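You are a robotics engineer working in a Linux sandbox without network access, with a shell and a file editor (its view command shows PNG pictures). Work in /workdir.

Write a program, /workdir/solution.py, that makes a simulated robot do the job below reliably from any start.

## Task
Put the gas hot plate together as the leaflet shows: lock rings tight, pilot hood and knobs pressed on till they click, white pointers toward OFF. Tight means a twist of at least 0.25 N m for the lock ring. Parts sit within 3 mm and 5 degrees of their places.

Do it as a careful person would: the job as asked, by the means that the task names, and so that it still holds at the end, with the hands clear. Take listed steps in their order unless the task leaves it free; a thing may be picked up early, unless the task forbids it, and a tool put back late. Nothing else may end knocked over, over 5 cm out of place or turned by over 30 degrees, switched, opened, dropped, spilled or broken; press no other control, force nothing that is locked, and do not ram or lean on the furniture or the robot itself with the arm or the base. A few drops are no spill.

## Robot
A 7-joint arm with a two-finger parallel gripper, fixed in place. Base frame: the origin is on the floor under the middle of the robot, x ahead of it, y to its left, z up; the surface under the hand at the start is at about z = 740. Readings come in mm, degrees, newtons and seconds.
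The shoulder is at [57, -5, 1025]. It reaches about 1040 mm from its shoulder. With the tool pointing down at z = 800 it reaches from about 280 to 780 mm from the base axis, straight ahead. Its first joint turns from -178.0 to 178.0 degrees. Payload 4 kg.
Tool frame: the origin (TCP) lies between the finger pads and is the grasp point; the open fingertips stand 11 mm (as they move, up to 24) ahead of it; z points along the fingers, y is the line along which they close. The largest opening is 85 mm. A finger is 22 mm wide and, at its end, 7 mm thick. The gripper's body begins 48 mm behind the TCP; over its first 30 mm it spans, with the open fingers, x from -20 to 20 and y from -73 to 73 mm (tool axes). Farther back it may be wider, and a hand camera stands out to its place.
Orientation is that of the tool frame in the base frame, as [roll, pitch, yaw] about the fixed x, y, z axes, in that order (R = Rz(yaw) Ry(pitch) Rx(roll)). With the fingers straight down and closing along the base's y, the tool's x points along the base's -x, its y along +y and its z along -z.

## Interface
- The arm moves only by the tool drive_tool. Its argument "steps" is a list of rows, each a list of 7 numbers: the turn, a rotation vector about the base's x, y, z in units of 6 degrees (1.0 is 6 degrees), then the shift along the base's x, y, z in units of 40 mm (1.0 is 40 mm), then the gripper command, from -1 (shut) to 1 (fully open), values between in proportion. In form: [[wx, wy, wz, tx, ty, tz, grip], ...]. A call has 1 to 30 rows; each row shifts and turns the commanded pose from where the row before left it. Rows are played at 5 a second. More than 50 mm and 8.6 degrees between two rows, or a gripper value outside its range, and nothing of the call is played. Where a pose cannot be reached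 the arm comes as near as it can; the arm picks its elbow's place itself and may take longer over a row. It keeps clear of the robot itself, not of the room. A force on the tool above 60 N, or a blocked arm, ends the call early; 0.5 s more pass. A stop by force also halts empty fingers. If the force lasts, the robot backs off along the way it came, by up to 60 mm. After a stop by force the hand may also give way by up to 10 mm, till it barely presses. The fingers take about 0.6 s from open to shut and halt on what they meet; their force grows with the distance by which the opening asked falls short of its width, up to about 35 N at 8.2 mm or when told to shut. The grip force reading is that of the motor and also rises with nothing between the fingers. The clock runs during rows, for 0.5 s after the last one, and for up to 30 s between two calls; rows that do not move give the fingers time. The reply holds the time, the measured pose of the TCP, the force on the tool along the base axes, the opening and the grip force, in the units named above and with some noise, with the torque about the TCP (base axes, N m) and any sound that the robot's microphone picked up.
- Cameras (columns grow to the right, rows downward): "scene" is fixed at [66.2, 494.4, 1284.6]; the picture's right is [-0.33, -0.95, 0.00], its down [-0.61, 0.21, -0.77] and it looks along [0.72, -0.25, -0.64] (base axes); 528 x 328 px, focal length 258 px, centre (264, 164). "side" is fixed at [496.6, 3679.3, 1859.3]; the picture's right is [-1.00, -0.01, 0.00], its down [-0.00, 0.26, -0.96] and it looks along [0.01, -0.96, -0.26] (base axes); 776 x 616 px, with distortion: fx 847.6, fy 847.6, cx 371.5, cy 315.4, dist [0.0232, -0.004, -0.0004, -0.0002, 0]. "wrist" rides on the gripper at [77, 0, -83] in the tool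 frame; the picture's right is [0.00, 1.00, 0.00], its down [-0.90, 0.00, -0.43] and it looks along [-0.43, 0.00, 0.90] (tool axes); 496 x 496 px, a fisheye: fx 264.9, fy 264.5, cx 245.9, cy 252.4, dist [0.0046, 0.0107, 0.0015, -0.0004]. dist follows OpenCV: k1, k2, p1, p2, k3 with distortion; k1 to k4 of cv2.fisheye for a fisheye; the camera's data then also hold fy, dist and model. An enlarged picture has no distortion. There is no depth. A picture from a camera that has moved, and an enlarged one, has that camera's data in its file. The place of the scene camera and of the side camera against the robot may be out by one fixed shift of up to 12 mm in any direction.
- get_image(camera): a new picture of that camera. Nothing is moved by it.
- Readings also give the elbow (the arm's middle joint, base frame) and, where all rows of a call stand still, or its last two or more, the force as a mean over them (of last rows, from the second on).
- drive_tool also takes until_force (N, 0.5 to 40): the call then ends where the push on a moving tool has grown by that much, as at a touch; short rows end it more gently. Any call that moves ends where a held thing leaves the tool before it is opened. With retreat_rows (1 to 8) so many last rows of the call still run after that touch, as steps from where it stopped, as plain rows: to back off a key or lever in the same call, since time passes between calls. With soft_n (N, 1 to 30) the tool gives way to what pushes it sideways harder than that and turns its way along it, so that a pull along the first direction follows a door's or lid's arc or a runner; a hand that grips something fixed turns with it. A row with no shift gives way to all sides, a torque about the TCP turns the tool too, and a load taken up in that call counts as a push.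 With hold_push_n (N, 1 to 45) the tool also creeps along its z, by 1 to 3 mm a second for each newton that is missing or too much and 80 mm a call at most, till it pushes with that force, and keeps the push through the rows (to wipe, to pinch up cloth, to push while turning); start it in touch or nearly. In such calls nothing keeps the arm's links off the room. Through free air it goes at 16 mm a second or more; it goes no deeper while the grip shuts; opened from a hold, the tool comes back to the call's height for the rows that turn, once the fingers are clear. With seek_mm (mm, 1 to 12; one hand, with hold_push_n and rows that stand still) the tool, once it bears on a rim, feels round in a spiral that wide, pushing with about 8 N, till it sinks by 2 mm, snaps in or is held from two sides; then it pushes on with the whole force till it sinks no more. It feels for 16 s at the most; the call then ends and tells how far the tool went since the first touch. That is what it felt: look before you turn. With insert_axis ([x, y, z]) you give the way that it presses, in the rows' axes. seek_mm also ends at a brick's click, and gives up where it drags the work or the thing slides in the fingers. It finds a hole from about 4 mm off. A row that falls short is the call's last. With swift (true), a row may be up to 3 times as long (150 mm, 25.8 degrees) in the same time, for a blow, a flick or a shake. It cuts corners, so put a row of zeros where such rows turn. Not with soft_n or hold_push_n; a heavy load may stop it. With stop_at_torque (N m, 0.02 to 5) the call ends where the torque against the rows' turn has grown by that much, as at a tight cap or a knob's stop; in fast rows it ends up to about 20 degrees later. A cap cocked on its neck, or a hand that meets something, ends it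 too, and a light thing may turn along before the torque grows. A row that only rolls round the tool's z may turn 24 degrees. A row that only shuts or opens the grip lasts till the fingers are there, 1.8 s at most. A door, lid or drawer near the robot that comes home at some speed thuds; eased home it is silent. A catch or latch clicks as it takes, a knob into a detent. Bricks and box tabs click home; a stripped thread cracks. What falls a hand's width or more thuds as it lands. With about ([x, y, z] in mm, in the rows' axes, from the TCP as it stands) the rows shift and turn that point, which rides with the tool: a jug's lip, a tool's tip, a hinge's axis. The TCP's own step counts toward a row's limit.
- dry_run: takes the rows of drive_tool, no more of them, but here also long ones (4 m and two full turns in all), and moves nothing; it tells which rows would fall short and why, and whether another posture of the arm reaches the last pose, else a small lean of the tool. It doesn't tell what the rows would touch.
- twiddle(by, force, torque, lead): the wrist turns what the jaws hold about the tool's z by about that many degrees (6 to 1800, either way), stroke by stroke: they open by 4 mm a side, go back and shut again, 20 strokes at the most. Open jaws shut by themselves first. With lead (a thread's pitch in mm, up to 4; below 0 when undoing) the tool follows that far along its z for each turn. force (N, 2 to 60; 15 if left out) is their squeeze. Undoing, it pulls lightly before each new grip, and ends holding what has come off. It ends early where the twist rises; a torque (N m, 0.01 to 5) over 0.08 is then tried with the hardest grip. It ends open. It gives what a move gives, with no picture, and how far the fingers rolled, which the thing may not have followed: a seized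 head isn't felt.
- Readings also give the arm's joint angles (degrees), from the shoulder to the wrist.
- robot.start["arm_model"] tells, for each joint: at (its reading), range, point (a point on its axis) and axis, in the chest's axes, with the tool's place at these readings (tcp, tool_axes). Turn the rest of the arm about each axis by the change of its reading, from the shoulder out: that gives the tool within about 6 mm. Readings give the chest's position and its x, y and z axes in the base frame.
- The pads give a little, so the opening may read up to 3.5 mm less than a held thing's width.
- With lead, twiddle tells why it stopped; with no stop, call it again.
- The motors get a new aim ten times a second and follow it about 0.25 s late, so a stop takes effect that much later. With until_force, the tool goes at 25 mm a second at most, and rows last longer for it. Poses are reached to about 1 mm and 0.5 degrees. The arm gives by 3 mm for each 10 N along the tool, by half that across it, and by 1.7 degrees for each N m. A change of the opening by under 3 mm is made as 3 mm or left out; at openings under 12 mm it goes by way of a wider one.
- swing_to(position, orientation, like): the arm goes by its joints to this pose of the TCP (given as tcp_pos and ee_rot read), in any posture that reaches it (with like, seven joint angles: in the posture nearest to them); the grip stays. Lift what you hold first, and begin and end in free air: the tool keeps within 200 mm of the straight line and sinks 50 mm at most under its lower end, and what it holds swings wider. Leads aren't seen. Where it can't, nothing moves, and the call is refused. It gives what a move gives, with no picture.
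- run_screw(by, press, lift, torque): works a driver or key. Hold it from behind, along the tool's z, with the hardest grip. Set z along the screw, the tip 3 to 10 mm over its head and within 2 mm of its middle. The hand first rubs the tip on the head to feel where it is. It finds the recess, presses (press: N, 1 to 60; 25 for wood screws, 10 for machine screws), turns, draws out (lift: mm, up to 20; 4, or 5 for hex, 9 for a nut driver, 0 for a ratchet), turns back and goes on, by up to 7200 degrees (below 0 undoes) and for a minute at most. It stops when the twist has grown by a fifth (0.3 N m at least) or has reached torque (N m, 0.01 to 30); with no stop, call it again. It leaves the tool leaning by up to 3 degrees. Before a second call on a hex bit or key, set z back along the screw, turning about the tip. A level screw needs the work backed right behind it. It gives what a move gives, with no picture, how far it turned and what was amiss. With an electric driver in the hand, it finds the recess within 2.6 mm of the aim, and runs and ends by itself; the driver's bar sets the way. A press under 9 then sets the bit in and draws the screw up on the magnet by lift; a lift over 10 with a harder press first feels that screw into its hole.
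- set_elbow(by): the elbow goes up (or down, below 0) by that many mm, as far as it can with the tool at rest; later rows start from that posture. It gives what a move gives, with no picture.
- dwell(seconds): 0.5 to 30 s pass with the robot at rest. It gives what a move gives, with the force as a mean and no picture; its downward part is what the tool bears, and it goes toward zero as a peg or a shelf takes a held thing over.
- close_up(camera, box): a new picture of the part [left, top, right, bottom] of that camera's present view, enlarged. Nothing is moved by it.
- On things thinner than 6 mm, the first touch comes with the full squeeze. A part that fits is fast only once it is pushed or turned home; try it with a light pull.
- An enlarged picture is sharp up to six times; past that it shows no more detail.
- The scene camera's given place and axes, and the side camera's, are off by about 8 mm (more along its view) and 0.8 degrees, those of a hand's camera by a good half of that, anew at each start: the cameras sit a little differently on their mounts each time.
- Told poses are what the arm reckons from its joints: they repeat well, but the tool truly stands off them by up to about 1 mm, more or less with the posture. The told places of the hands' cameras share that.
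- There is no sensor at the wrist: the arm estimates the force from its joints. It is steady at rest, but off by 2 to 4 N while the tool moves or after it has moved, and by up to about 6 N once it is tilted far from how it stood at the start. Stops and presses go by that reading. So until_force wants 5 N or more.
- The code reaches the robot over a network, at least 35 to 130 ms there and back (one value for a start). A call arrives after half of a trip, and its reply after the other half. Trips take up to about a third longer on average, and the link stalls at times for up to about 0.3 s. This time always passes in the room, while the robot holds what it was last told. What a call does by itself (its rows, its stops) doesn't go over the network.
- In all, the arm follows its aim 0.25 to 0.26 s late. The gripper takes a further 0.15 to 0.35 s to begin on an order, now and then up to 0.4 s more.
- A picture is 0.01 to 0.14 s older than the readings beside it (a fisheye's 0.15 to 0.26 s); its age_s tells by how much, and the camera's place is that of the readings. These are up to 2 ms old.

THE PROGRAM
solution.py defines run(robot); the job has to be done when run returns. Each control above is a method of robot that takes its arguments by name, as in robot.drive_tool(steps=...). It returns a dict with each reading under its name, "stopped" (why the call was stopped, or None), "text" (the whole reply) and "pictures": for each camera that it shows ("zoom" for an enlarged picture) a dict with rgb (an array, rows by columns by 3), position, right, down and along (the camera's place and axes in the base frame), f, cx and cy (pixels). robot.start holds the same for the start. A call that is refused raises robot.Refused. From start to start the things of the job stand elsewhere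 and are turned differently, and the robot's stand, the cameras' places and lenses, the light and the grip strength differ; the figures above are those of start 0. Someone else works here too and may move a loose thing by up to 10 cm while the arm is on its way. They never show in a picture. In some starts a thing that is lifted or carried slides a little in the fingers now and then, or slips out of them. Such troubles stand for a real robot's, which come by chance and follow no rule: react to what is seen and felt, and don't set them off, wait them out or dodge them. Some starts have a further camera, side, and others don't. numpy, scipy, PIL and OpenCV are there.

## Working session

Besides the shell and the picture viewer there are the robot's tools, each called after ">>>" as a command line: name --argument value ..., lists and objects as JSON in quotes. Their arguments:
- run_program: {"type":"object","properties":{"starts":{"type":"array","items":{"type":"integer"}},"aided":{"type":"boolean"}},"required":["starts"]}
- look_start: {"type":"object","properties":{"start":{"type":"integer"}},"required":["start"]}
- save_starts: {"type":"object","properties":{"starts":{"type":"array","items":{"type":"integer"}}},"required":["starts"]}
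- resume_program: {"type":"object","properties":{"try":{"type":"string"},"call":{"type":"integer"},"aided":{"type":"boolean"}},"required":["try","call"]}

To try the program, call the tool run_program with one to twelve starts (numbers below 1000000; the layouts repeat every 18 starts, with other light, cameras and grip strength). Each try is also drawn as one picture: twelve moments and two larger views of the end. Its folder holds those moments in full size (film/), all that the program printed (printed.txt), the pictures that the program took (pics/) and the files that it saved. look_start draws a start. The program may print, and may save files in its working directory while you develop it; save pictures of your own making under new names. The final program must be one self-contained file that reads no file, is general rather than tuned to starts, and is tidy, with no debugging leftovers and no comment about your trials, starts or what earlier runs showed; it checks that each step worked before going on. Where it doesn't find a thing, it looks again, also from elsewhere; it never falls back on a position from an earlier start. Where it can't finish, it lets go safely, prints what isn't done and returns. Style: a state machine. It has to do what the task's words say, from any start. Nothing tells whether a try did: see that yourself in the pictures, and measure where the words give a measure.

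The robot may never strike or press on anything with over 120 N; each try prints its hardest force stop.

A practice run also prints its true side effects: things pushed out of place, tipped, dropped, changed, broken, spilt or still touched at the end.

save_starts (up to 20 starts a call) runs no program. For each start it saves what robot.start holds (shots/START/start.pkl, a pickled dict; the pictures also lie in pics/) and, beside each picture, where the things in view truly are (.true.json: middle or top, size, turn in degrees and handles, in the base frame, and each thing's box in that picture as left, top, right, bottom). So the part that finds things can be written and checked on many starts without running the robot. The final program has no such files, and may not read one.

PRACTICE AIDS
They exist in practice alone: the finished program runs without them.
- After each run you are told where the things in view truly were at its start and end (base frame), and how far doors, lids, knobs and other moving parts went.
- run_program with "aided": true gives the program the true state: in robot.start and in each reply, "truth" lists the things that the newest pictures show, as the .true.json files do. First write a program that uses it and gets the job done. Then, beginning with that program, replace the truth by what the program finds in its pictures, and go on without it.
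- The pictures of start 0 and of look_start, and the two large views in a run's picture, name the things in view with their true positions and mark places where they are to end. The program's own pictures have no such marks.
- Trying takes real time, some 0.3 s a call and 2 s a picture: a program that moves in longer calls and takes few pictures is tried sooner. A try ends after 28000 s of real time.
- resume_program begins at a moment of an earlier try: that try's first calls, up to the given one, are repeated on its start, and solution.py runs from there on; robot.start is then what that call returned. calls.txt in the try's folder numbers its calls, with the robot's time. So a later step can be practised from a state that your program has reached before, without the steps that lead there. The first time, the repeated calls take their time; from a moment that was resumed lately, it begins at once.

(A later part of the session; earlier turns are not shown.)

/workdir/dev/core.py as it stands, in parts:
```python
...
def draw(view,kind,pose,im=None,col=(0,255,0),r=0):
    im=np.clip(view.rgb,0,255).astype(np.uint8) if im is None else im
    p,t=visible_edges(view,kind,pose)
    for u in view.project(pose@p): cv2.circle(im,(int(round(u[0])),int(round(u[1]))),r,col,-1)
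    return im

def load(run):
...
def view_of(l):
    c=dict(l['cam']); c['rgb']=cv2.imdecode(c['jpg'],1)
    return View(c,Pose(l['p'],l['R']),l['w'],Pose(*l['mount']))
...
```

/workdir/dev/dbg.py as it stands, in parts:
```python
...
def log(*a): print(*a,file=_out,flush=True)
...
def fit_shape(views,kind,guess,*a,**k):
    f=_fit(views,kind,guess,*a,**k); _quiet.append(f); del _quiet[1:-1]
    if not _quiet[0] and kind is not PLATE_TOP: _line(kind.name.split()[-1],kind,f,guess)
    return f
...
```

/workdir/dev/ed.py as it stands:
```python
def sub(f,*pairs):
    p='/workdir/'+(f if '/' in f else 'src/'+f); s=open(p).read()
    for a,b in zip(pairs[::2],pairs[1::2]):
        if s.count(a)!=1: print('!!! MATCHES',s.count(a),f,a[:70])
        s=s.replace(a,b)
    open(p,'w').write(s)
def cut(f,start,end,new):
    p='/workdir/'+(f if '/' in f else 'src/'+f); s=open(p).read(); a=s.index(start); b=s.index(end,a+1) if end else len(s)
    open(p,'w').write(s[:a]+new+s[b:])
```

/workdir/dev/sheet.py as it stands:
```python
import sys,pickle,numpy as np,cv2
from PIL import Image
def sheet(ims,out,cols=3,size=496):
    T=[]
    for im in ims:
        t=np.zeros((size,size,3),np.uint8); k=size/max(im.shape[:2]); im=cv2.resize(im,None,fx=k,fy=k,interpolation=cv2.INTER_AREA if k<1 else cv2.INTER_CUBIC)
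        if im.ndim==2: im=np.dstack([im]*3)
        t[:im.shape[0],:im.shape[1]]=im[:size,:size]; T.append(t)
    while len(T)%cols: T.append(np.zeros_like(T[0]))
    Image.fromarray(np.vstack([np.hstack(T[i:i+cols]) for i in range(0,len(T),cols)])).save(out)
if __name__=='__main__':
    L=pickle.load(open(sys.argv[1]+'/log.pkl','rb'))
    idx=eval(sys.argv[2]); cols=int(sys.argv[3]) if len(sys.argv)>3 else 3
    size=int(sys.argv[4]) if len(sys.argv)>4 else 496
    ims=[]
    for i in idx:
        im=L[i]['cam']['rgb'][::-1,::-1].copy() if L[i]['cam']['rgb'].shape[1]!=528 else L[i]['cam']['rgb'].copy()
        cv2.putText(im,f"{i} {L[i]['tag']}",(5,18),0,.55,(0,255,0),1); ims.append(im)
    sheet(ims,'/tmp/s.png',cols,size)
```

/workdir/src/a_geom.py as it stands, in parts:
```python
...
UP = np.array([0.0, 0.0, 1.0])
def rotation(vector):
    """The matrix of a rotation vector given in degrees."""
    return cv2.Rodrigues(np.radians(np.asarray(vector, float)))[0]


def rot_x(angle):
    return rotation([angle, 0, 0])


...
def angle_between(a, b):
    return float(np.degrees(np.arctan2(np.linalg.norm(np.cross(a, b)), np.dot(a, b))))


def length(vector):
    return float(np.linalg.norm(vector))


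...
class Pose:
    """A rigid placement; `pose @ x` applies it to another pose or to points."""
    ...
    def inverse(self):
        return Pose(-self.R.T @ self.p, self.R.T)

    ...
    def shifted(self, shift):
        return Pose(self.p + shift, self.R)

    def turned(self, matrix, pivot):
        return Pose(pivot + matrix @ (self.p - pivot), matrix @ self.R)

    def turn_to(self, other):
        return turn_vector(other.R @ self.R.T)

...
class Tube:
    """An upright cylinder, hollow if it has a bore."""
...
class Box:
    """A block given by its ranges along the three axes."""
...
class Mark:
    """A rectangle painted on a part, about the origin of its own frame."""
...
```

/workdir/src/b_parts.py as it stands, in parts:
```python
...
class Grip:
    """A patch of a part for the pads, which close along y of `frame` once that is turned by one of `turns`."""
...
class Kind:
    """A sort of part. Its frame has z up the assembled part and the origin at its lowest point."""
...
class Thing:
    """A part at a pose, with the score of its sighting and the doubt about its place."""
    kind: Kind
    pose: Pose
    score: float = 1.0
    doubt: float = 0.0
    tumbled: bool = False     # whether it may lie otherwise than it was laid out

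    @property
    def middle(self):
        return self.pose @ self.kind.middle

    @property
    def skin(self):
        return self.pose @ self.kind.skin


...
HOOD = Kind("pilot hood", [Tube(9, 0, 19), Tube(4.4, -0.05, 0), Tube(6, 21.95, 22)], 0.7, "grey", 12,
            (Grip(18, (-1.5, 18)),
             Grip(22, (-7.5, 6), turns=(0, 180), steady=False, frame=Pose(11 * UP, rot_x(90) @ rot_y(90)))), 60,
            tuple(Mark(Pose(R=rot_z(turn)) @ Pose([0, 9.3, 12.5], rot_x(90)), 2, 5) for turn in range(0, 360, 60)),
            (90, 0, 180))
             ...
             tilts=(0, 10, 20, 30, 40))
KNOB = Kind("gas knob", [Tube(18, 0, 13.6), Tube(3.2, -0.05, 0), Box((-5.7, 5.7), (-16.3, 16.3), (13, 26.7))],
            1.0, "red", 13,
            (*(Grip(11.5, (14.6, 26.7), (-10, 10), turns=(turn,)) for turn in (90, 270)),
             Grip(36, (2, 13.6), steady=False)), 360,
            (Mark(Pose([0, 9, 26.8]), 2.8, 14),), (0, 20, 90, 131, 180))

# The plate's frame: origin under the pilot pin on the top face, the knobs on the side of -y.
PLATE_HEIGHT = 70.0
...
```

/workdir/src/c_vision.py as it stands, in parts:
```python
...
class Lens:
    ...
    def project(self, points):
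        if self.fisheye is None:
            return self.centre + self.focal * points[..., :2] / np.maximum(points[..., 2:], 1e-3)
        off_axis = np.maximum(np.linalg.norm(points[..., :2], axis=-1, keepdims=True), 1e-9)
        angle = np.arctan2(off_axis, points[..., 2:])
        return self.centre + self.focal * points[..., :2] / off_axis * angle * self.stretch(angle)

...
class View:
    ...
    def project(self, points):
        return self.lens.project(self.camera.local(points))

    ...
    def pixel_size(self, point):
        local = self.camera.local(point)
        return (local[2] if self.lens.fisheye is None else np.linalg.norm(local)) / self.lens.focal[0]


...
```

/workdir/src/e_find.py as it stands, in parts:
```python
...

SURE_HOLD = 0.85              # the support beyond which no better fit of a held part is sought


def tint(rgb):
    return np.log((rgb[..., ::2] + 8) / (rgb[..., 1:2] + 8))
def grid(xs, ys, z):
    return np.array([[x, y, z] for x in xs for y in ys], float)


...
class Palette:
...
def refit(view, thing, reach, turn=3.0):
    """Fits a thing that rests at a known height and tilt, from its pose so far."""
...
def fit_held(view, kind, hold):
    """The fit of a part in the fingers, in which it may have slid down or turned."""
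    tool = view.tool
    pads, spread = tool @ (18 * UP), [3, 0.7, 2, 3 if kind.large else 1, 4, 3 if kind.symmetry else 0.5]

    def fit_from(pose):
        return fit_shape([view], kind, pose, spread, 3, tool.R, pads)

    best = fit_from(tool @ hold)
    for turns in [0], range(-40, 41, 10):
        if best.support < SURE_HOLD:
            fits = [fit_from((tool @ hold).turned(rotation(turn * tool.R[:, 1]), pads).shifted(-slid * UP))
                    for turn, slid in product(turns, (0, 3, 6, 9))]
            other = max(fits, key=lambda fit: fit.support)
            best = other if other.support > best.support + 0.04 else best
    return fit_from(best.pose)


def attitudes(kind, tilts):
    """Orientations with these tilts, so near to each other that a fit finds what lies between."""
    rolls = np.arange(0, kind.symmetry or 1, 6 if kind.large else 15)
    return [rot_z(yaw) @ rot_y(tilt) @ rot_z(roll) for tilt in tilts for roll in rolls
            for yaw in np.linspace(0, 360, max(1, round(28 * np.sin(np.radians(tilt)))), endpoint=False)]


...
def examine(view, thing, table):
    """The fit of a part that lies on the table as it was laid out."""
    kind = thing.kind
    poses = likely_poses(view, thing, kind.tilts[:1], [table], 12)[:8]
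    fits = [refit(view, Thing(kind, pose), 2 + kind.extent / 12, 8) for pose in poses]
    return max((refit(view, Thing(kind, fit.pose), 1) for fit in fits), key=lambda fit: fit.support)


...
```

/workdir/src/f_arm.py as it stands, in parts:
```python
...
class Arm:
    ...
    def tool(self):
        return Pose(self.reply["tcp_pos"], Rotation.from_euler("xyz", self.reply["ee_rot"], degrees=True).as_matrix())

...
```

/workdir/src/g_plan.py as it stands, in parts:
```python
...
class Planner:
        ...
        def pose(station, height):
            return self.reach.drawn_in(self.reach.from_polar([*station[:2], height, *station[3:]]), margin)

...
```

```bash
cd /workdir; cat dev/build.sh dev/dbg.py dev/core.py dev/thold.py dev/summ.py dev/show.py dev/ed.py dev/texam.py; ls runs; ls
```

```text
#!/bin/bash
cd /workdir; cat src/[a-z]_*.py > solution.py; for f in "$@"; do cat dev/$f >> solution.py; done; python3 -m py_compile solution.py
python3 dev/undef.py


# ---- development hooks
import pickle, time, traceback
_t0=time.time(); _out=open('out.txt','w'); _log=[]; _tag=['']; _truth={}; _job=[None]
np.set_printoptions(precision=2,suppress=True,linewidth=200)
def log(*a): print(*a,file=_out,flush=True)
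_SKIP=('clock','tcp_pos','ee_rot','ft_force','ft_torque','width','gripper_force','joint angles','elbow','chest position','chest axes',"joints allow a turn about the tool's z of",'mean force')
_call=Arm.call; _n=[0]; _calls=open('trace.txt','w')
def _dcall(self,control,**a):
    r=_call(self,control,**a); l=self.reply; _n[0]+=1
    opt={k:v for k,v in a.items() if k not in('steps','camera','position','orientation','like','seconds')}
    extra=[x.split('; the commanded')[0] for x in l['text'].split('\n') if x.split(':')[0] not in _SKIP and 'times; it has' not in x]
    self.line_=' '.join(str(v) for v in (f'#{_n[0]}',control,len(a.get('steps',[])) or '',opt or '',l.get('clock'),l.get('tcp_pos'),l.get('ee_rot'),'F',l.get('ft_force'),'T',l.get('ft_torque'),'w',l.get('width'),l.get('gripper_force'),*extra))
    print(self.line_,'q',l.get('joint angles'),file=_calls,flush=True)
    if control=='twiddle' or any('changed by as much' not in x for x in extra): log('     ',f'#{_n[0]}',control,l.get('tcp_pos'),'F',l.get('ft_force'),'w',l.get('width'),*extra)
    return r
Arm.call=_dcall
def _dpicture(self,control,name,**a):
    l=getattr(self.robot,control)(camera='wrist',**a); _n[0]+=1
    print(f'#{_n[0]} {control} pic {len(_log)}',_tag[0],file=_calls,flush=True)
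    c=dict(l['pictures'][name]); c['jpg']=cv2.imencode('.png',c.pop('rgb'))[1]; _truth['now']=l.get('truth'); j=_job[0]
    st=None
    if j is not None and j.scene is not None:
        T=lambda ts:[(t.kind.name,t.pose.p,t.pose.R,t.score) for t in ts]
        st=dict(plate=(j.scene.plate.p,j.scene.plate.R),loose=T(j.scene.loose),fitted=T(j.scene.fitted),part=T([j.part])[0] if j.part else None,hold=(self.hold.p,self.hold.R) if self.hold is not None else None,left=len(j.steps),
                target=(j.plan.target.p,j.plan.target.R) if j.plan else None,pal=dict(j.scene.palette.__dict__))
    with open('log.pkl','ab') as f: pickle.dump(dict(n=_n[0],i=len(_log),tag=_tag[0],cam=c,p=self.tool.p,R=self.tool.R,w=self.opening,mount=(self.mount.p,self.mount.R),truth=l.get('truth'),st=st),f)
    _log.append(_n[0])
    return View(l['pictures'][name],self.tool,self.opening,self.mount)
Arm.picture=_dpicture
def P_(p): return f'{p.p} yaw {p.yaw:.1f} tilt {p.tilt:.1f}'
def _D(reach,tool): p=reach.polar(tool); return f'({p[3]:.0f},{p[4]:.0f},{p[5]:.0f})'
def _wrap_state(name):
    f=getattr(Job,name)
    def g(self):
        if time.time()-_t0>900 and name!='finish': log('TIMEOUT'); return State.FINISH
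        _job[0]=self; _tag[0]=name+' '+(self.step.kind.name.split()[-1] if self.steps else '')
        if name!='choose': log(f'{name.upper()} {self.step.kind.name if self.steps else ""} #{_n[0]} t={self.arm.reply.get("clock")}')
        try: r=f(self)
        except Trouble as t: log('   TROUBLE',t,'|',self.arm.line_ if hasattr(self.arm,'line_') else ''); raise
        except Exception: log(traceback.format_exc()); raise
        if name=='calibrate': log('   plate',P_(self.scene.plate),'mount',self.arm.mount.p-NOMINAL_MOUNT.p,turn_vector(self.arm.mount.R@NOMINAL_MOUNT.R.T))
        if name=='survey': log('   loose',[(t.kind.name.split()[-1],round(t.score,2)) for t in self.scene.loose])
        if name=='seek': log('   suspects',[(np.round(t.middle),round(float(t.score),2)) for t in self.suspects],[(t['centre'],t['tilt']) for t in _truth.get('now') or [] if t['name']==self.part.kind.name])
        if r is State.PICK: p=self.plan; log('   plan',f'ASIDE{p.target.tilt:.0f}'*p.aside,'axial'*int(p.approach[2]<.999),f'{p.cost:.1f} w{p.grip.width}',_D(self.reach,self.part.pose@p.hold.inverse()),_D(self.reach,p.target@p.hold.inverse()))
        return r
    setattr(Job,name,g)
for _s in State:
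    _wrap_state(_s.name.lower())
def _true(kind,pose):
    ts=[t for t in _truth.get('now') or [] if t['name']==kind.name]
    if not ts: return ''
    m=pose@kind.middle; t=min(ts,key=lambda t:np.linalg.norm(m-t['centre']))
    return f"err {np.round(m-t['centre'],1)} true yaw {t['yaw']} tilt {t['tilt']} foot {t['foot_top_z'][0]}"
_fit=fit_shape; _quiet=[0]
def _line(what,kind,f,guess): log(f'   pic {len(_log)-1} {what} s{f.support:.2f} d',np.round(f.pose@kind.middle-guess@kind.middle,1),'turn',np.round(guess.turn_to(f.pose),1),f'tilt {f.pose.tilt:.1f}',_true(kind,f.pose))
def fit_shape(views,kind,guess,*a,**k):
    f=_fit(views,kind,guess,*a,**k); _quiet.append(f); del _quiet[1:-1]
    if not _quiet[0] and kind is not PLATE_TOP: _line(kind.name.split()[-1],kind,f,guess)
    return f
def _hush(g,what):
    def h(view,thing,*a):
        _quiet[0]=1
        try: f=g(view,thing,*a)
        finally: _quiet[0]=0
        _line(what,thing.kind,f,thing.pose); return f
    return h
examine=_hush(examine,'examine'); examine_tumbled=_hush(examine_tumbled,'TUMBLED')
_rh=Job.refit_hold
def _drh(self,view):
    before=self.held().pose; _quiet[0]=1
    try: _rh(self,view)
    finally: _quiet[0]=0; _line('hold',self.part.kind,_quiet[-1],before)
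Job.refit_hold=_drh
_feel=Arm.feel
def _dfeel(self,goal,*a):
    r=_feel(self,goal,*a); j=_job[0]
    if _tag[0][:4]!='pick' or r: log('   feel',r,'left',self.tool.p-goal.p,'F',self.reply['ft_force'],('above seat %.1f'%(j.held().pose.p[2]-j.plan.target.p[2])) if self.hold is not None else '')
    return r
Arm.feel=_dfeel
import glob,pickle
for _f in sorted(glob.glob('/workdir/src/[a-h]_*.py')): exec(compile(open(_f).read(),_f,'exec'))
np.set_printoptions(precision=2,suppress=True,linewidth=160)
from sheet import sheet
def draw(view,kind,pose,im=None,col=(0,255,0),r=0):
    im=np.clip(view.rgb,0,255).astype(np.uint8) if im is None else im
    p,t=visible_edges(view,kind,pose)
    for u in view.project(pose@p): cv2.circle(im,(int(round(u[0])),int(round(u[1]))),r,col,-1)
    return im

def load(run):
    L=[]
    import os
    d=run if os.path.isdir(run) else glob.glob(f'/workdir/runs/{run}*')[0]
    with open(d+'/log.pkl','rb') as f:
        while True:
            try: l=pickle.load(f)
            except EOFError: break
            L.append(l)
    return L
def view_of(l):
    c=dict(l['cam']); c['rgb']=cv2.imdecode(c['jpg'],1)
    return View(c,Pose(l['p'],l['R']),l['w'],Pose(*l['mount']))
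def show(run,idx,cols=4,size=400):
    L=load(run); ims=[]
    for i in idx:
        if i>=len(L): break
        im=cv2.imdecode(L[i]['cam']['jpg'],1).copy(); cv2.putText(im,f"{L[i]['i']} {L[i]['tag']}",(5,22),0,.7,(0,255,0),2); ims.append(im)
    sheet(ims,'/tmp/s.png',cols,size)
PARTS=list(dict.fromkeys(s.kind for s in leaflet_steps())); KN={k.name:k for k in PARTS}
import sys,time; sys.path.insert(0,'/workdir/dev')
from core import *
res={}
for d in sorted(glob.glob('/workdir/runs/'+sys.argv[1]+'/log.pkl')):
    d=d[:-8]
    for l in load(d):
        st=l['st']
        if st and st['hold'] is not None and l['cam'].get('model')!='fisheye' and l['truth'] and l['w']>1:
            n=st['part'][0]; k=KN[n]
            if len(sys.argv)>2 and sys.argv[2] not in n: continue
            KA={**KN,**{x.name:x for x in(PIN,STEM,LARGE_POST)}}
            v=view_of(l).behind([Thing(KA[a],Pose(p,R)) for a,p,R,_ in st['fitted']]); h=Pose(*st['hold'])
            t0=time.time(); f=fit_held(v,k,h); dt=time.time()-t0; m=f.pose@k.middle
            t=min([t for t in l['truth'] if t['name']==n],key=lambda t:length(m-t['centre']),default=None)
            if t is None: continue
            e=m-t['centre']
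            if length(e)>2.2 or abs(f.pose.tilt-t['tilt'])>3 or f.support<.6: print(d[-11:],l['i'],l['tag'],f's{f.support:.2f}',np.round(e,1),round(f.pose.tilt),t['tilt'])
            res.setdefault(n,[]).append((f.support,dt))
for n,r in res.items(): r=np.array(r); print(n,len(r),'support',np.percentile(r[:,0],[0,10,50]),'t',r[:,1].mean().round(2))
import sys,glob,re
for d in sorted(glob.glob('/workdir/runs/'+sys.argv[1]+'*')):
    L=open(d+'/out.txt').read().split('\n'); print('==',d.split('/')[-1],[l for l in L if l.startswith('FINISH')][-1:] )
    st=''; pecks=[]; n=0
    for l in L:
        if re.match('[A-Z]',l):
            if st.startswith('SEAT'): pecks.append(st.split('#')[0].split()[-1][:2]+str(n))
            st=l; n=0
            if l.startswith(('PRESS','SET_ASIDE','Traceback')) or (l.startswith('SURVEY') and 'hood' not in l): print('  ',l)
        elif 'feel' in l: n+=1
        elif 'TROUBLE' in l: print('  ',st.split(' t=')[0],'|',l.split('|')[0].split('; the comm')[0][11:130])
        elif 'heard' in l and 'snap' not in l: print('  ',st.split(' t=')[0],l.strip()[:130])
        elif 'pic' in l:
            m=re.search(r' s(\d\.\d+)',l); e=re.search(r'err \[(.*?)\]',l)
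            if float(m.group(1))<float(sys.argv[2] if len(sys.argv)>2 else .45) or (e and max(abs(float(x)) for x in e.group(1).split())>2.6): print('  ',st.split(' ')[0],re.sub(r'\s+',' ',l)[:150])
        elif 'Error' in l: print(l)
    print('   pecks',' '.join(pecks))
import sys; sys.path.insert(0,'/workdir/dev')
from core import *
show(sys.argv[1],eval(sys.argv[2]),*[int(a) for a in sys.argv[3:]])
def sub(f,*pairs):
    p='/workdir/'+(f if '/' in f else 'src/'+f); s=open(p).read()
    for a,b in zip(pairs[::2],pairs[1::2]):
        if s.count(a)!=1: print('!!! MATCHES',s.count(a),f,a[:70])
        s=s.replace(a,b)
    open(p,'w').write(s)
def cut(f,start,end,new):
    p='/workdir/'+(f if '/' in f else 'src/'+f); s=open(p).read(); a=s.index(start); b=s.index(end,a+1) if end else len(s)
    open(p,'w').write(s[:a]+new+s[b:])
import sys,time; sys.path.insert(0,'/workdir/dev')
from core import *
def nearest(l,v,n): return min([t for t in l['truth'] if t['name']==n],key=lambda t:angle_between(t['centre']-v.camera.p,v.camera.R[:,2]),default=None)
if __name__=='__main__':
    res={}
    for d in sorted(glob.glob('/workdir/runs/'+sys.argv[1]+'/log.pkl')):
        d=d[:-8]
        for l in load(d):
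            if l['tag'].startswith('locate') and l['cam'].get('model')!='fisheye' and l['st']['part'] and l['truth']:
                n,p,R,s=l['st']['part']; k=KN[n]
                if len(sys.argv)>2 and sys.argv[2] not in n: continue
                v=view_of(l).behind([Thing(PLATE,Pose(*l['st']['plate']))]); t=nearest(l,v,n); th=Thing(k,Pose(p,R))
                if t is None: continue
                if k is HOOD and t['tilt']==0 and l['i']>40: continue
                t0=time.time(); f=examine(v,th,l['st']['plate'][0][2]-70); dt=time.time()-t0
                e=f.pose@k.middle-t['centre']; y=wrap((bearing(-f.pose.R[:,2]) if k is HOOD else f.pose.yaw)-t['yaw'],360 if k is HOOD else k.symmetry or .01)
                ok=np.linalg.norm(e)<2.2 and abs(y)<4 and f.support>.45
                if ok: res.setdefault(n,[]).append((f.support,dt))
                else: print(d[-11:],l['i'],n,f's{f.support:.2f}',np.round(e,1),round(y),t['tilt'])
    for n,r in res.items(): r=np.array(r); print(n,len(r),'support',r[:,0].min().round(2),np.median(r[:,0]).round(2),'t',r[:,1].mean().round(2))
001_start0
003_start0
004_start0
005_start0
005_start1
005_start10
005_start4
006_start1
007_start1
008_start1
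010_start10
010_start13
010_start15
010_start16
010_start2
010_start5
010_start8
010_start9
011_start19
012_start1
013_start18
013_start20
013_start22
013_start24
013_start27
013_start31
014_start27
015_start19
015_start20
015_start22
015_start31
016_start18
016_start22
016_start27
__pycache__
dev
pics
runs
shots
solution.py
src
start0
```

```bash
cd /workdir; cat > /tmp/k.py <<'E'
import sys; sys.path.insert(0,'/workdir/dev')
from core import *
ims=[]
for d in sorted(glob.glob('/workdir/runs/01[236]*/log.pkl')):
    d=d[:-8]
    for l in load(d):
        st=l['st']
        if st and st['part'] and st['part'][0]=='gas knob' and l['cam'].get('model')!='fisheye' and l['truth']:
            print(d[-11:],l['i'],l['tag'],st['hold'] is not None, end=' | ')
    print()
E
python3 /tmp/k.py
```

```text
/012_start1 118 locate knob False | /012_start1 119 pick knob False | /012_start1 120 pick knob False | /012_start1 121 pick knob True | /012_start1 122 seat knob True | /012_start1 123 check knob False | /012_start1 125 locate knob False | /012_start1 126 pick knob False | /012_start1 127 pick knob False | /012_start1 128 pick knob True | /012_start1 129 seat knob True | /012_start1 130 seat knob True | /012_start1 131 check knob False | 

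013_start20 104 locate knob False | 013_start20 105 pick knob False | 013_start20 106 pick knob False | 013_start20 107 pick knob True | 013_start20 108 seat knob True | 013_start20 109 check knob False | 013_start20 111 locate knob False | 013_start20 112 pick knob False | 013_start20 113 pick knob False | 013_start20 114 pick knob True | 013_start20 116 locate knob False | 013_start20 117 pick knob False | 013_start20 118 pick knob False | 013_start20 119 pick knob True | 013_start20 120 seat knob True | 013_start20 121 check knob False | 
013_start22 100 locate knob False | 013_start22 101 pick knob False | 013_start22 102 pick knob False | 013_start22 103 pick knob True | 013_start22 104 seat knob True | 013_start22 105 check knob False | 013_start22 107 locate knob False | 013_start22 108 pick knob False | 013_start22 109 pick knob False | 013_start22 110 pick knob True | 013_start22 112 locate knob False | 013_start22 113 pick knob False | 013_start22 114 pick knob False | 013_start22 115 pick knob True | 013_start22 118 locate knob False | 013_start22 119 pick knob False | 013_start22 120 pick knob False | 013_start22 121 pick knob True | 013_start22 122 seat knob True | 013_start22 123 check knob False | 
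013_start24 131 locate knob False | 013_start24 132 pick knob False | 013_start24 133 pick knob False | 013_start24 134 pick knob True | 013_start24 136 locate knob False | 013_start24 137 pick knob False | 013_start24 138 pick knob False | 013_start24 139 pick knob True | 013_start24 140 seat knob True | 013_start24 141 check knob False | 013_start24 143 locate knob False | 013_start24 144 pick knob False | 013_start24 145 pick knob False | 013_start24 146 pick knob True | 013_start24 147 seat knob True | 013_start24 148 check knob False | 
013_start27 151 locate knob False | 013_start27 152 pick knob False | 013_start27 153 pick knob False | 013_start27 154 pick knob True | 013_start27 155 seat knob True | 013_start27 156 check knob False | 013_start27 158 locate knob False | 013_start27 159 pick knob False | 013_start27 160 pick knob False | 013_start27 161 pick knob True | 013_start27 162 seat knob True | 013_start27 163 check knob False | 
013_start31 98 locate knob False | 013_start31 99 pick knob False | 013_start31 100 pick knob False | 013_start31 101 pick knob True | 013_start31 102 seat knob True | 013_start31 103 check knob False | 013_start31 105 locate knob False | 013_start31 106 pick knob False | 013_start31 107 pick knob False | 013_start31 108 pick knob True | 013_start31 109 seat knob True | 013_start31 110 check knob False | 
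```

```bash
cd /workdir; cat > /tmp/k.py <<'E'
import sys; sys.path.insert(0,'/workdir/dev')
from core import *
ims=[]
for run,idx in (('012_start1',(118,121,122,123)),('013_start31',(98,101,102,103)),('013_start27',(151,154,155,156))):
    L=load(run)
    for i in idx:
        l=L[i]; v=view_of(l); 
        t=min([t for t in l['truth'] if t['name']=='gas knob'],key=lambda t:angle_between(t['centre']-v.camera.p,v.camera.R[:,2]))
        c=v.project(np.array(t['centre'])); h=int(30/v.pixel_size(np.array(t['centre'])))
        im=np.clip(v.rgb,0,255).astype(np.uint8)
        M=np.array([[200/h,0,200-c[0]*200/h],[0,200/h,200-c[1]*200/h]])
        ims.append(cv2.warpAffine(im,M,(400,400),flags=cv2.INTER_CUBIC))
        print(t)
sheet(ims,'/tmp/s.png',4,400)
E
python3 /tmp/k.py | head -3
```

```text
{'name': 'gas knob', 'centre': [573.0, 472.0, 753.0], 'size': [36.0, 36.0, 27.0], 'yaw': -64.0, 'tilt': 0, 'foot_top_z': [740.0, 767.0]}
{'name': 'gas knob', 'centre': [573.0, 471.0, 799.0], 'size': [36.0, 36.0, 27.0], 'yaw': -63.0, 'tilt': 0, 'foot_top_z': [785.0, 812.0]}
{'name': 'gas knob', 'centre': [510.0, 88.0, 863.0], 'size': [36.0, 36.0, 27.0], 'yaw': -90.0, 'tilt': 0, 'foot_top_z': [849.0, 877.0]}
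```

View /tmp/s.png

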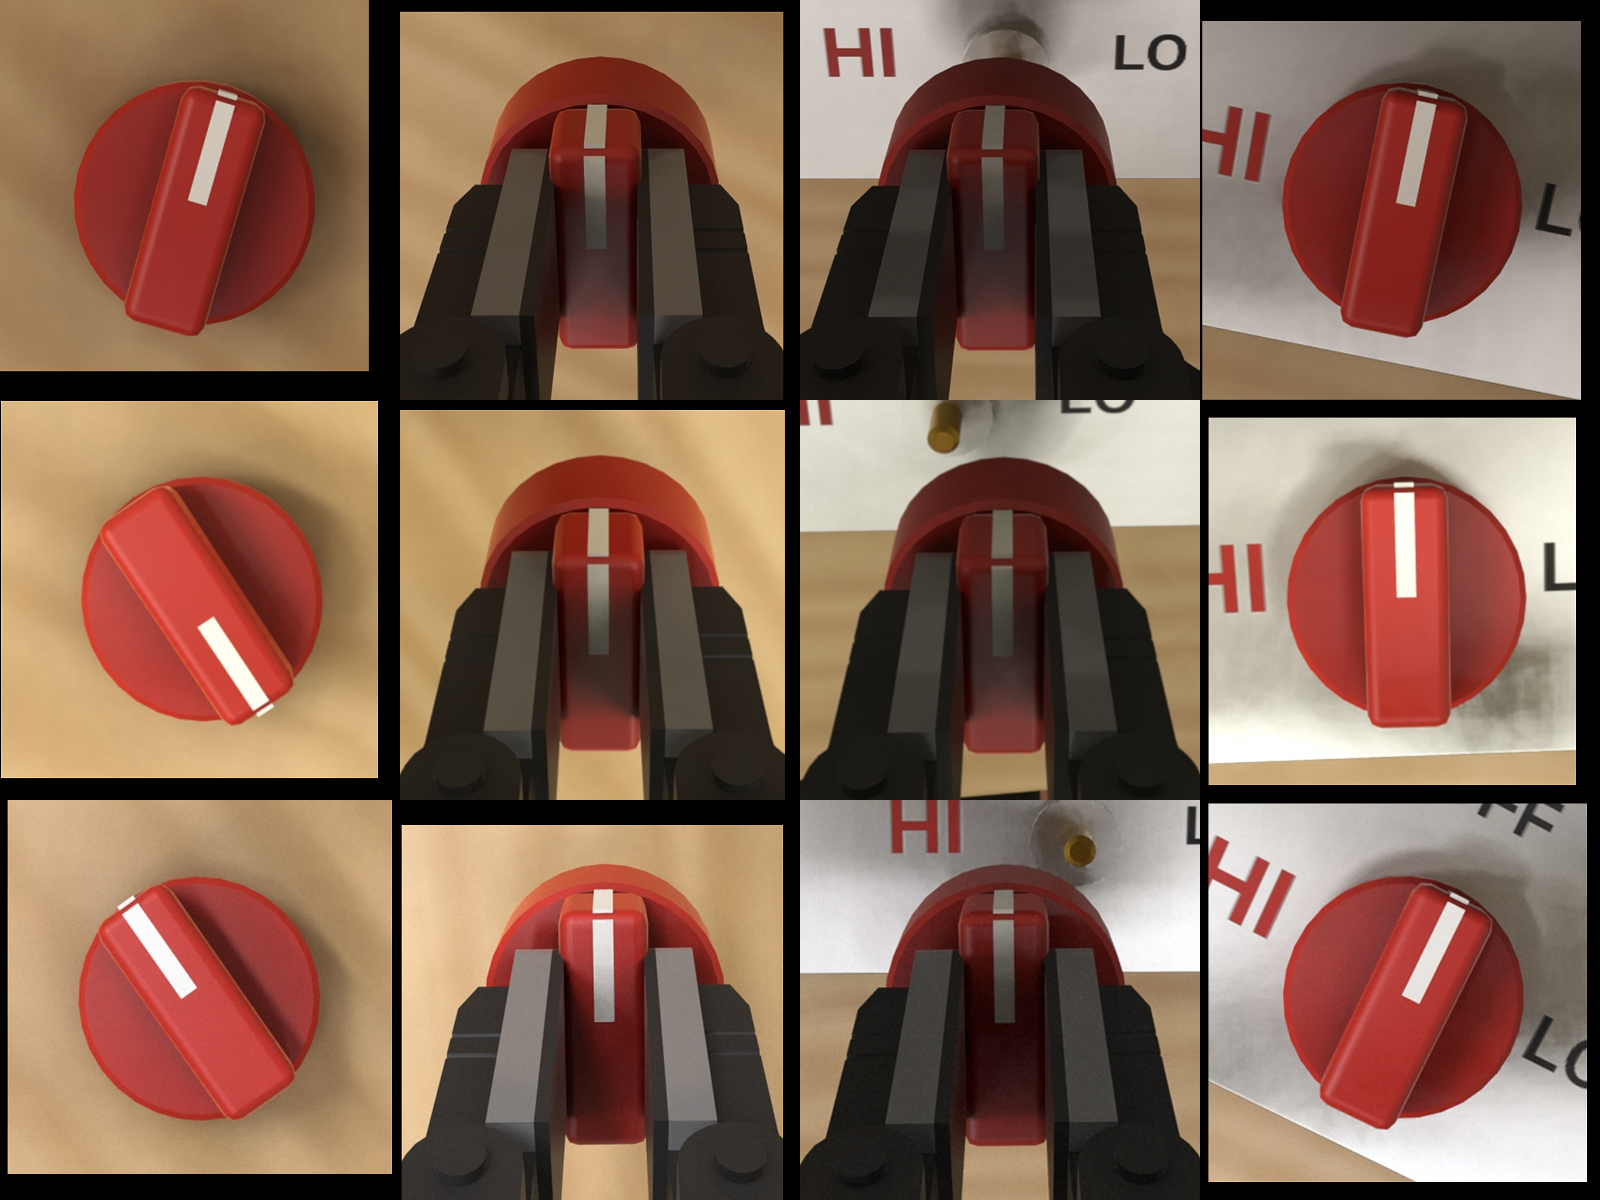

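```bash
cd /workdir; cat > /tmp/k.py <<'E'
import sys; sys.path.insert(0,'/workdir/dev')
from core import *
V=[]
for run,idx in (('012_start1',(118,121,122,128)),('013_start31',(98,101,102,108)),('013_start27',(151,154,155,161)),('013_start22',(100,103,104))):
    L=load(run)
    for i in idx:
        l=L[i]; v=view_of(l); st=l['st']
        if st['hold'] is not None: V.append((v,v.tool@Pose(*st['hold']),1))
        else:
            f=examine(v,Thing(KNOB,Pose(*st['part'][1:3])),st['plate'][0][2]-70); V.append((v,f.pose,0))
def mk(p):
    return Kind('k',[Tube(18,0,p['h'],bore=p['b']),Tube(18,0,p['d']),Tube(3.2,-.05,0),Box((-p['w'],p['w']),(-p['l'],p['l']),(p['d'],p['t']))],1.0,'red',13,(),360,
      (Mark(Pose([0,p['my'],p['t']+.1]),p['mw'],p['ml']),Mark(Pose([0,p['l']+p['eo'],p['ez']],rot_x(90)),p['mw'],p['el'])))
def ev(p,show=False):
    k=mk(p); r=[]
    for v,g,h in V:
        f=fit_shape([v],k,g,[3,.7,2,1,4,3],2,v.tool.R,v.tool@(18*UP)) if h else refit(v,Thing(k,g),1.5)
        r.append(f.support)
        if show: print(h,round(f.support,2),np.round(f.pose.p-g.p,1),np.round(g.turn_to(f.pose),1))
    return np.mean(r)
p=dict(h=15,b=17,d=13,w=5.7,l=16.3,t=26.7,my=9,mw=2.8,ml=14,eo=.2,ez=21,el=9)
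best=ev(p); print(best)
for rnd,sc in enumerate((1,.5,.3)):
  for key,st in dict(h=.8,b=.5,w=.3,l=.5,t=.5,my=.5,mw=.3,ml=.8,eo=.4,ez=1,el=1.5).items():
    for s in (1,-1):
        for _ in range(4):
            q=dict(p); q[key]+=s*st*sc; e=ev(q)
            if e>best+.001: best,p=e,q
            else: break
  print(best,{k:round(x,2) for k,x in p.items()})
ev(p,True)
k=mk(p); ims=[]
for v,g,h in V[:12]:
    f=fit_shape([v],k,g,[3,.7,2,1,4,3],2,v.tool.R,v.tool@(18*UP)) if h else refit(v,Thing(k,g),1.5)
    ims.append(draw(v,k,f.pose,r=1))
sheet([ims[i] for i in (0,1,5,9)],'/tmp/s.png',4,420)
E
time python3 /tmp/k.py
```

```text
0.7940627073376504
0.8430756852486975 {'h': 14.2, 'b': 17, 'd': 13, 'w': 6.0, 'l': 16.3, 't': 26.7, 'my': 9, 'mw': 2.8, 'ml': 14, 'eo': -0.2, 'ez': 21, 'el': 9}
0.8795990068872542 {'h': 13.8, 'b': 17, 'd': 13, 'w': 5.85, 'l': 16.05, 't': 26.7, 'my': 9, 'mw': 2.8, 'ml': 14.4, 'eo': -0.2, 'ez': 21, 'el': 9}
0.8795990068872542 {'h': 13.8, 'b': 17, 'd': 13, 'w': 5.85, 'l': 16.05, 't': 26.7, 'my': 9, 'mw': 2.8, 'ml': 14.4, 'eo': -0.2, 'ez': 21, 'el': 9}
0 0.9 [-0.  0. -0.] [-0.   0.  -0.2]
1 0.8 [-0.6 -0.7  0.9] [ 0.1 -0.1  0.6]
1 0.84 [ 0.1 -0.   0.4] [ 0.3  0.5 -0.2]
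1 0.92 [-0.9  0.9  0.6] [-0.3 -0.3 -0.1]
0 0.91 [-0. -0. -0.] [ 0.  -0.   0.2]
1 0.85 [-0.6  1.1  0.5] [-0.2  0.2  0. ]
1 0.83 [0.1 0.1 0.5] [-0.3  0.6 -0.7]
1 0.81 [-0.9  0.1  1. ] [ 0.  -0.1 -0.2]
0 0.88 [-0.  0. -0.] [-0. -0.  0.]
1 0.95 [-0.  -0.7 -0.2] [ 0.3  0.3 -0.5]
1 0.93 [0.  0.  0.1] [-0.  -0.4  0.1]
1 0.84 [ 0.7 -0.6 -1. ] [-0.5 -0.3 -0.1]
0 0.93 [-0.  0. -0.] [-0.  -0.   0.3]
1 0.88 [ 0.3 -0.7  0.6] [0.2 0.1 0.3]
1 0.92 [0.1 0.1 0.3] [ 0.3 -0.7  0.4]
real	1m1.723s
user	1m1.460s
sys	0m0.213s
```

View /tmp/s.png

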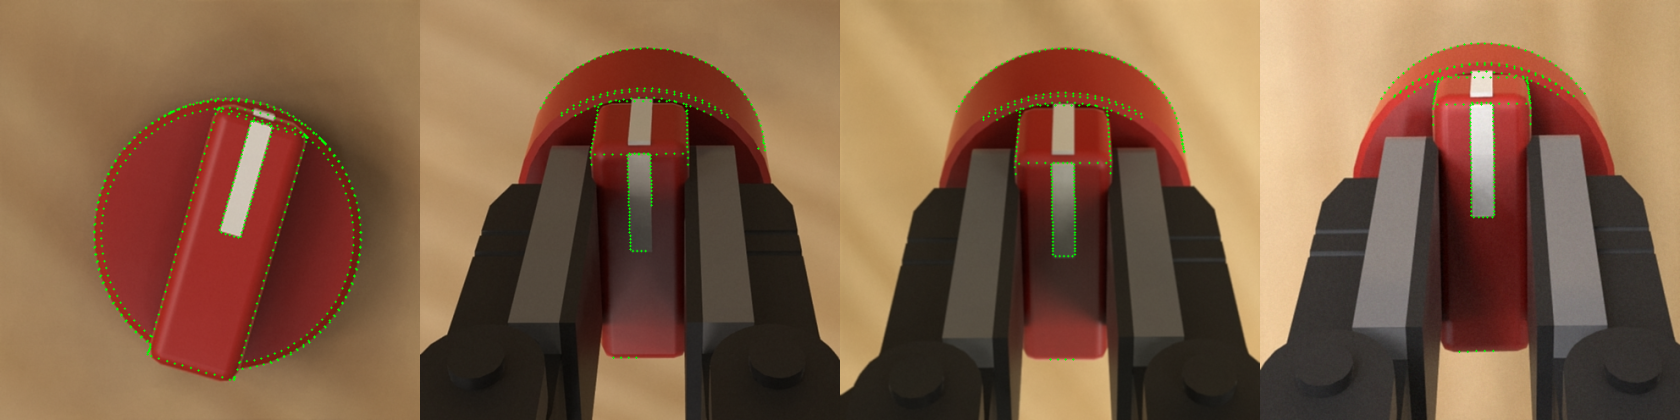

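```bash
cd /workdir; cat > /tmp/k.py <<'E'
import sys; sys.path.insert(0,'/workdir/dev')
from core import *
V=[]
for d in sorted(glob.glob('/workdir/runs/01[23]*/log.pkl')):
    L=load(d[:-8])
    for l in L:
        st=l['st']
        if st and st['part'] and st['part'][0]=='gas knob' and l['cam'].get('model')!='fisheye' and l['truth'] and st['hold'] is not None and l['w']>5:
            v=view_of(l); g=v.tool@Pose(*st['hold'])
            t=min([t for t in l['truth'] if t['name']=='gas knob'],key=lambda t:length(g.p-t['centre']))
            if length(g@KNOB.middle-t['centre'])<3: V.append((v,g,t))
def mk(p):
    return Kind('k',[Tube(18,0,p['h'],bore=p['b']),Tube(18,0,p['d']),Tube(3.2,-.05,0),Box((-p['w'],p['w']),(-p['l'],p['l']),(p['d'],p['t']))],1.0,'red',13,(),360,
      (Mark(Pose([0,p['my'],p['t']+.1]),p['mw'],p['ml']),Mark(Pose([0,p['l']+p['eo'],p['ez']],rot_x(90)),p['mw'],p['el'])))
def ev(k):
    r=[]
    for v,g,t in V:
        f=fit_shape([v],k,g,[3,.7,2,1,4,3],3,v.tool.R,v.tool@(18*UP))
        r.append([f.support,*((f.pose@k.middle-t['centre'])@v.tool.R),*((f.pose.p-g.p)@v.tool.R)])
    r=np.array(r); return f'{r[:,0].mean():.3f} min {r[:,0].min():.2f} err {r[:,1:4].mean(0)} sd {r[:,1:4].std(0)} d {r[:,4:].mean(0)}'
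print(len(V),'old',ev(KNOB))
p={'h': 13.8, 'b': 17, 'd': 13, 'w': 5.85, 'l': 16.05, 't': 26.7, 'my': 9, 'mw': 2.8, 'ml': 14.4, 'eo': -0.2, 'ez': 21, 'el': 9}
print('new',ev(mk(p)))
for ch in (dict(eo=.15,ez=20,el=11),dict(eo=.15,ez=20.3,el=10),dict(eo=.4,ez=20,el=11),dict(eo=.15,ez=19.5,el=12),dict(eo=.15,ez=19,el=12),dict(d=12),dict(h=13.4),dict(h=14.2),dict(t=27)):
    print(ch,ev(mk({**p,**ch})))
E
time python3 /tmp/k.py
```

```text
28 old 0.770 min 0.66 err [-0.35  0.22  0.22] sd [0.46 0.48 0.43] d [-0.39  0.16 -0.17]
new 0.863 min 0.79 err [-0.27  0.22 -0.04] sd [0.5  0.49 0.46] d [-0.24  0.15 -0.4 ]
{'eo': 0.15, 'ez': 20, 'el': 11} 0.858 min 0.78 err [-0.28  0.22 -0.02] sd [0.5  0.48 0.45] d [-0.25  0.15 -0.38]
{'eo': 0.15, 'ez': 20.3, 'el': 10} 0.861 min 0.79 err [-0.28  0.22 -0.02] sd [0.5  0.48 0.45] d [-0.26  0.15 -0.38]
{'eo': 0.4, 'ez': 20, 'el': 11} 0.868 min 0.79 err [-0.28  0.22 -0.02] sd [0.51 0.48 0.46] d [-0.25  0.15 -0.38]
{'eo': 0.15, 'ez': 19.5, 'el': 12} 0.860 min 0.78 err [-0.28  0.22 -0.02] sd [0.5  0.48 0.45] d [-0.25  0.15 -0.38]
{'eo': 0.15, 'ez': 19, 'el': 12} 0.875 min 0.79 err [-0.28  0.22 -0.02] sd [0.5  0.48 0.45] d [-0.25  0.15 -0.38]
{'d': 12} 0.837 min 0.77 err [-0.31  0.22 -0.03] sd [0.49 0.48 0.43] d [-0.24  0.15 -0.38]
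{'h': 13.4} 0.850 min 0.76 err [-0.34  0.22  0.01] sd [0.51 0.49 0.44] d [-0.22  0.15 -0.34]
{'h': 14.2} 0.853 min 0.78 err [-0.26  0.22 -0.02] sd [0.51 0.48 0.53] d [-0.26  0.15 -0.38]
{'t': 27} 0.868 min 0.79 err [-0.35  0.22  0.03] sd [0.46 0.49 0.4 ] d [-0.34  0.15 -0.18]
real	0m15.456s
user	0m15.351s
sys	0m0.273s
```

```bash
cd /workdir; cat > /tmp/e.py <<'E'
import sys; sys.path.insert(0,'/workdir/dev')
from ed import *
cut('b_parts.py','KNOB = Kind(','# The plate\'s frame','''KNOB = Kind("gas knob", [Tube(18, 0, 13.8, bore=17), Tube(18, 0, 13), Tube(3.2, -0.05, 0),
                         Box((-5.85, 5.85), (-16.05, 16.05), (13, 27))], 1.0, "red", 13,
            (*(Grip(11.5, (14.6, 26.7), (-10, 10), turns=(turn,)) for turn in (90, 270)),
             Grip(36, (2, 13.6), steady=False)), 360,
            (Mark(Pose([0, 9, 27.1]), 2.8, 14.4), Mark(Pose([0, 16.45, 19], rot_x(90)), 2.8, 12)),
            (0, 20, 90, 131, 180))

''')
sub('b_parts.py','''    tumbled: bool = False     # whether it may lie otherwise than it was laid out
''','')
E
python3 /tmp/e.py; cat > /tmp/k.py <<'E'
import sys; sys.path.insert(0,'/workdir/dev')
from core import *
L=load('016_start18'); ims=[]
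for i in (26,27):
    l=L[i]; v=view_of(l); st=l['st']; h=Pose(*st['hold']); print(l['tag'],h.p,h.R,[t for t in l['truth'] if 'hood' in t['name']],l['p'],v.tool.R)
    f=fit_held(v,HOOD,h); print(f.support,f.pose@HOOD.middle,f.pose.tilt,(v.tool.inverse()@f.pose).p)
    ims+= [draw(v,HOOD,v.tool@h,r=1),draw(v,HOOD,f.pose,r=1)]
sheet(ims,'/tmp/s.png',4,420)
E
python3 /tmp/k.py
```

```text
pick hood [-6.76  0.   27.77] [[ 0.55 -0.15  0.82]
 [-0.26 -0.97 -0.  ]
 [ 0.79 -0.21 -0.57]] [{'name': 'pilot hood', 'centre': [541.0, -366.0, 785.0], 'size': [18.0, 18.0, 22.0], 'yaw': 33.0, 'tilt': 62, 'foot_top_z': [771.0, 800.0]}] [ 535.8 -375.5  811.6] [[-0.4  -0.87  0.29]
 [-0.72  0.49  0.49]
 [-0.57 -0.01 -0.82]]
0.854407260972456 [ 541.2  -365.86  785.45] 61.82471219528518 [ 0.92  0.46 37.57]
seat hood [-5.32  0.05 28.92] [[ 0.58 -0.14  0.8 ]
 [-0.25 -0.97  0.01]
 [ 0.78 -0.21 -0.59]] [{'name': 'pilot hood', 'centre': [730.0, 50.0, 862.0], 'size': [18.0, 18.0, 22.0], 'yaw': 169.0, 'tilt': 27, 'foot_top_z': [848.0, 877.0]}] [704.4  47.9 873.9] [[ 0.59  0.08  0.8 ]
 [ 0.06 -1.    0.06]
 [ 0.81  0.01 -0.59]]
0.47368421052631576 [725.4   49.3  863.09] 3.951438066826694 [-4.65  0.17 30.46]
```

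View /tmp/s.png

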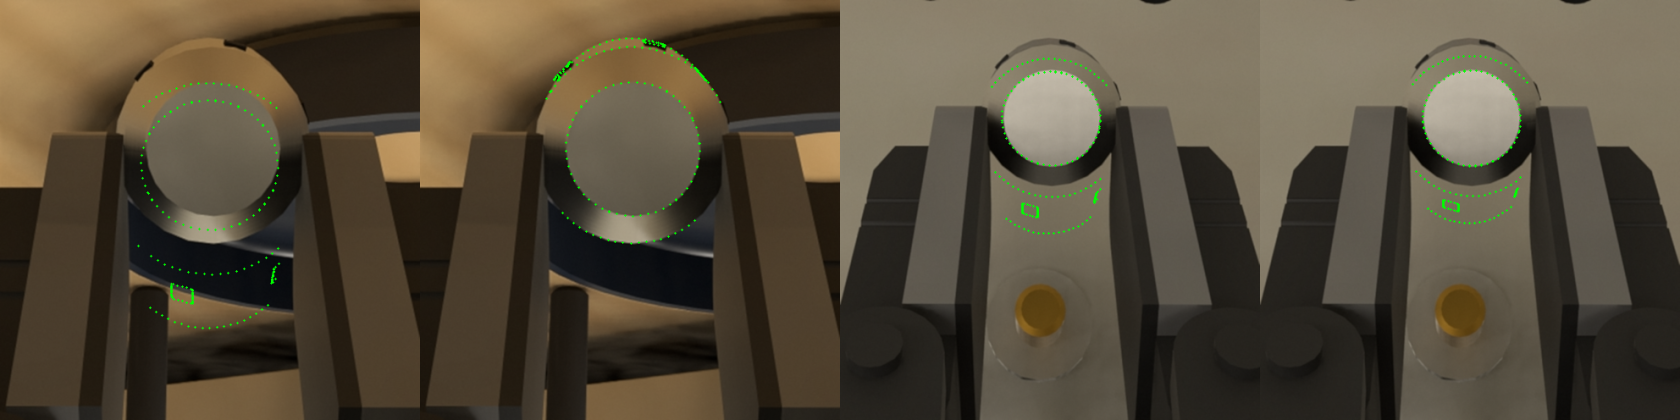

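```bash
cd /workdir; cat > /tmp/e.py <<'E'
import sys; sys.path.insert(0,'/workdir/dev')
from ed import *
cut('e_find.py','    best = fit_from(tool @ hold)','def attitudes','''    best = fit_from(tool @ hold)
    slides = [-slid * UP for slid in (0, 3, 6, 9)]
    shifts = grid((-4, 0, 4), [0], 0) @ tool.R.T if kind is HOOD else [0]
    for sure, turns in (0.78, [0]), (0.62, range(-20, 21, 10) if kind.large else range(-40, 41, 10)):
        if best.support < sure:
            fits = [fit_from((tool @ hold).turned(rotation(turn * tool.R[:, 1]), pads).shifted(slide + shift))
                    for turn, slide, shift in product(turns, slides, shifts)]
            other = max(fits, key=lambda fit: fit.support)
            best = other if other.support > best.support + 0.08 else best
    return fit_from(best.pose)


''')
sub('e_find.py','''SURE_HOLD = 0.85              # the support beyond which no better fit of a held part is sought


''','')
E
python3 /tmp/e.py; head -8 src/e_find.py; time python3 dev/thold.py '01[236]*'
```

```text
# ---------------------------------------------------------------- finding the loose parts

def tint(rgb):
    return np.log((rgb[..., ::2] + 8) / (rgb[..., 1:2] + 8))


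def grid(xs, ys, z):
    return np.array([[x, y, z] for x in xs for y in ys], float)
013_start22 82 seat cap s0.90 [-0.1 -0.1 -2.6] 1 1
013_start24 36 pick bowl s0.71 [-1.1 -1.8  0.6] 2 1
013_start24 78 pick cap s0.95 [-0.8 -1.1 -1.8] 1 1
013_start24 79 seat cap s0.87 [-1.7 -0.4 -2.4] 1 1
013_start24 85 pick cap s0.70 [-1.4 -0.4 -2. ] 0 1
013_start24 86 seat cap s0.91 [-1.3 -0.5 -2.4] 0 1
013_start24 128 seat grate s0.54 [ 0.2 -0.8 -1. ] 0 0
016_start18 27 seat hood s0.47 [-4.6 -0.7  1.1] 4 27
pilot hood 23 support [0.47 0.69 0.77] t 1.45
drip bowl 28 support [0.66 0.7  0.78] t 0.17
lock ring 27 support [0.92 0.94 0.98] t 0.07
large burner head 12 support [0.78 0.83 0.93] t 0.08
small burner head 12 support [0.8  0.85 0.88] t 0.07
large burner cap 12 support [0.72 0.73 0.82] t 0.1
small burner cap 12 support [0.7  0.73 0.88] t 0.09
pan grate 25 support [0.54 0.68 0.79] t 0.65
gas knob 29 support [0.79 0.82 0.86] t 0.18
real	1m6.967s
user	1m6.348s
sys	0m0.408s
```

```bash
cd /workdir; sed -i 's/time.time()-_t0>900/time.time()-_t0>1800/' dev/dbg.py; sed -i 's/^# -* finding the loose parts$/&\n/; ' src/e_find.py; sed -i '2{/^$/d}' src/e_find.py; head -5 src/e_find.py; dev/build.sh dbg.py
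```

```text
# ---------------------------------------------------------------- finding the loose parts

def tint(rgb):
    return np.log((rgb[..., ::2] + 8) / (rgb[..., 1:2] + 8))
```

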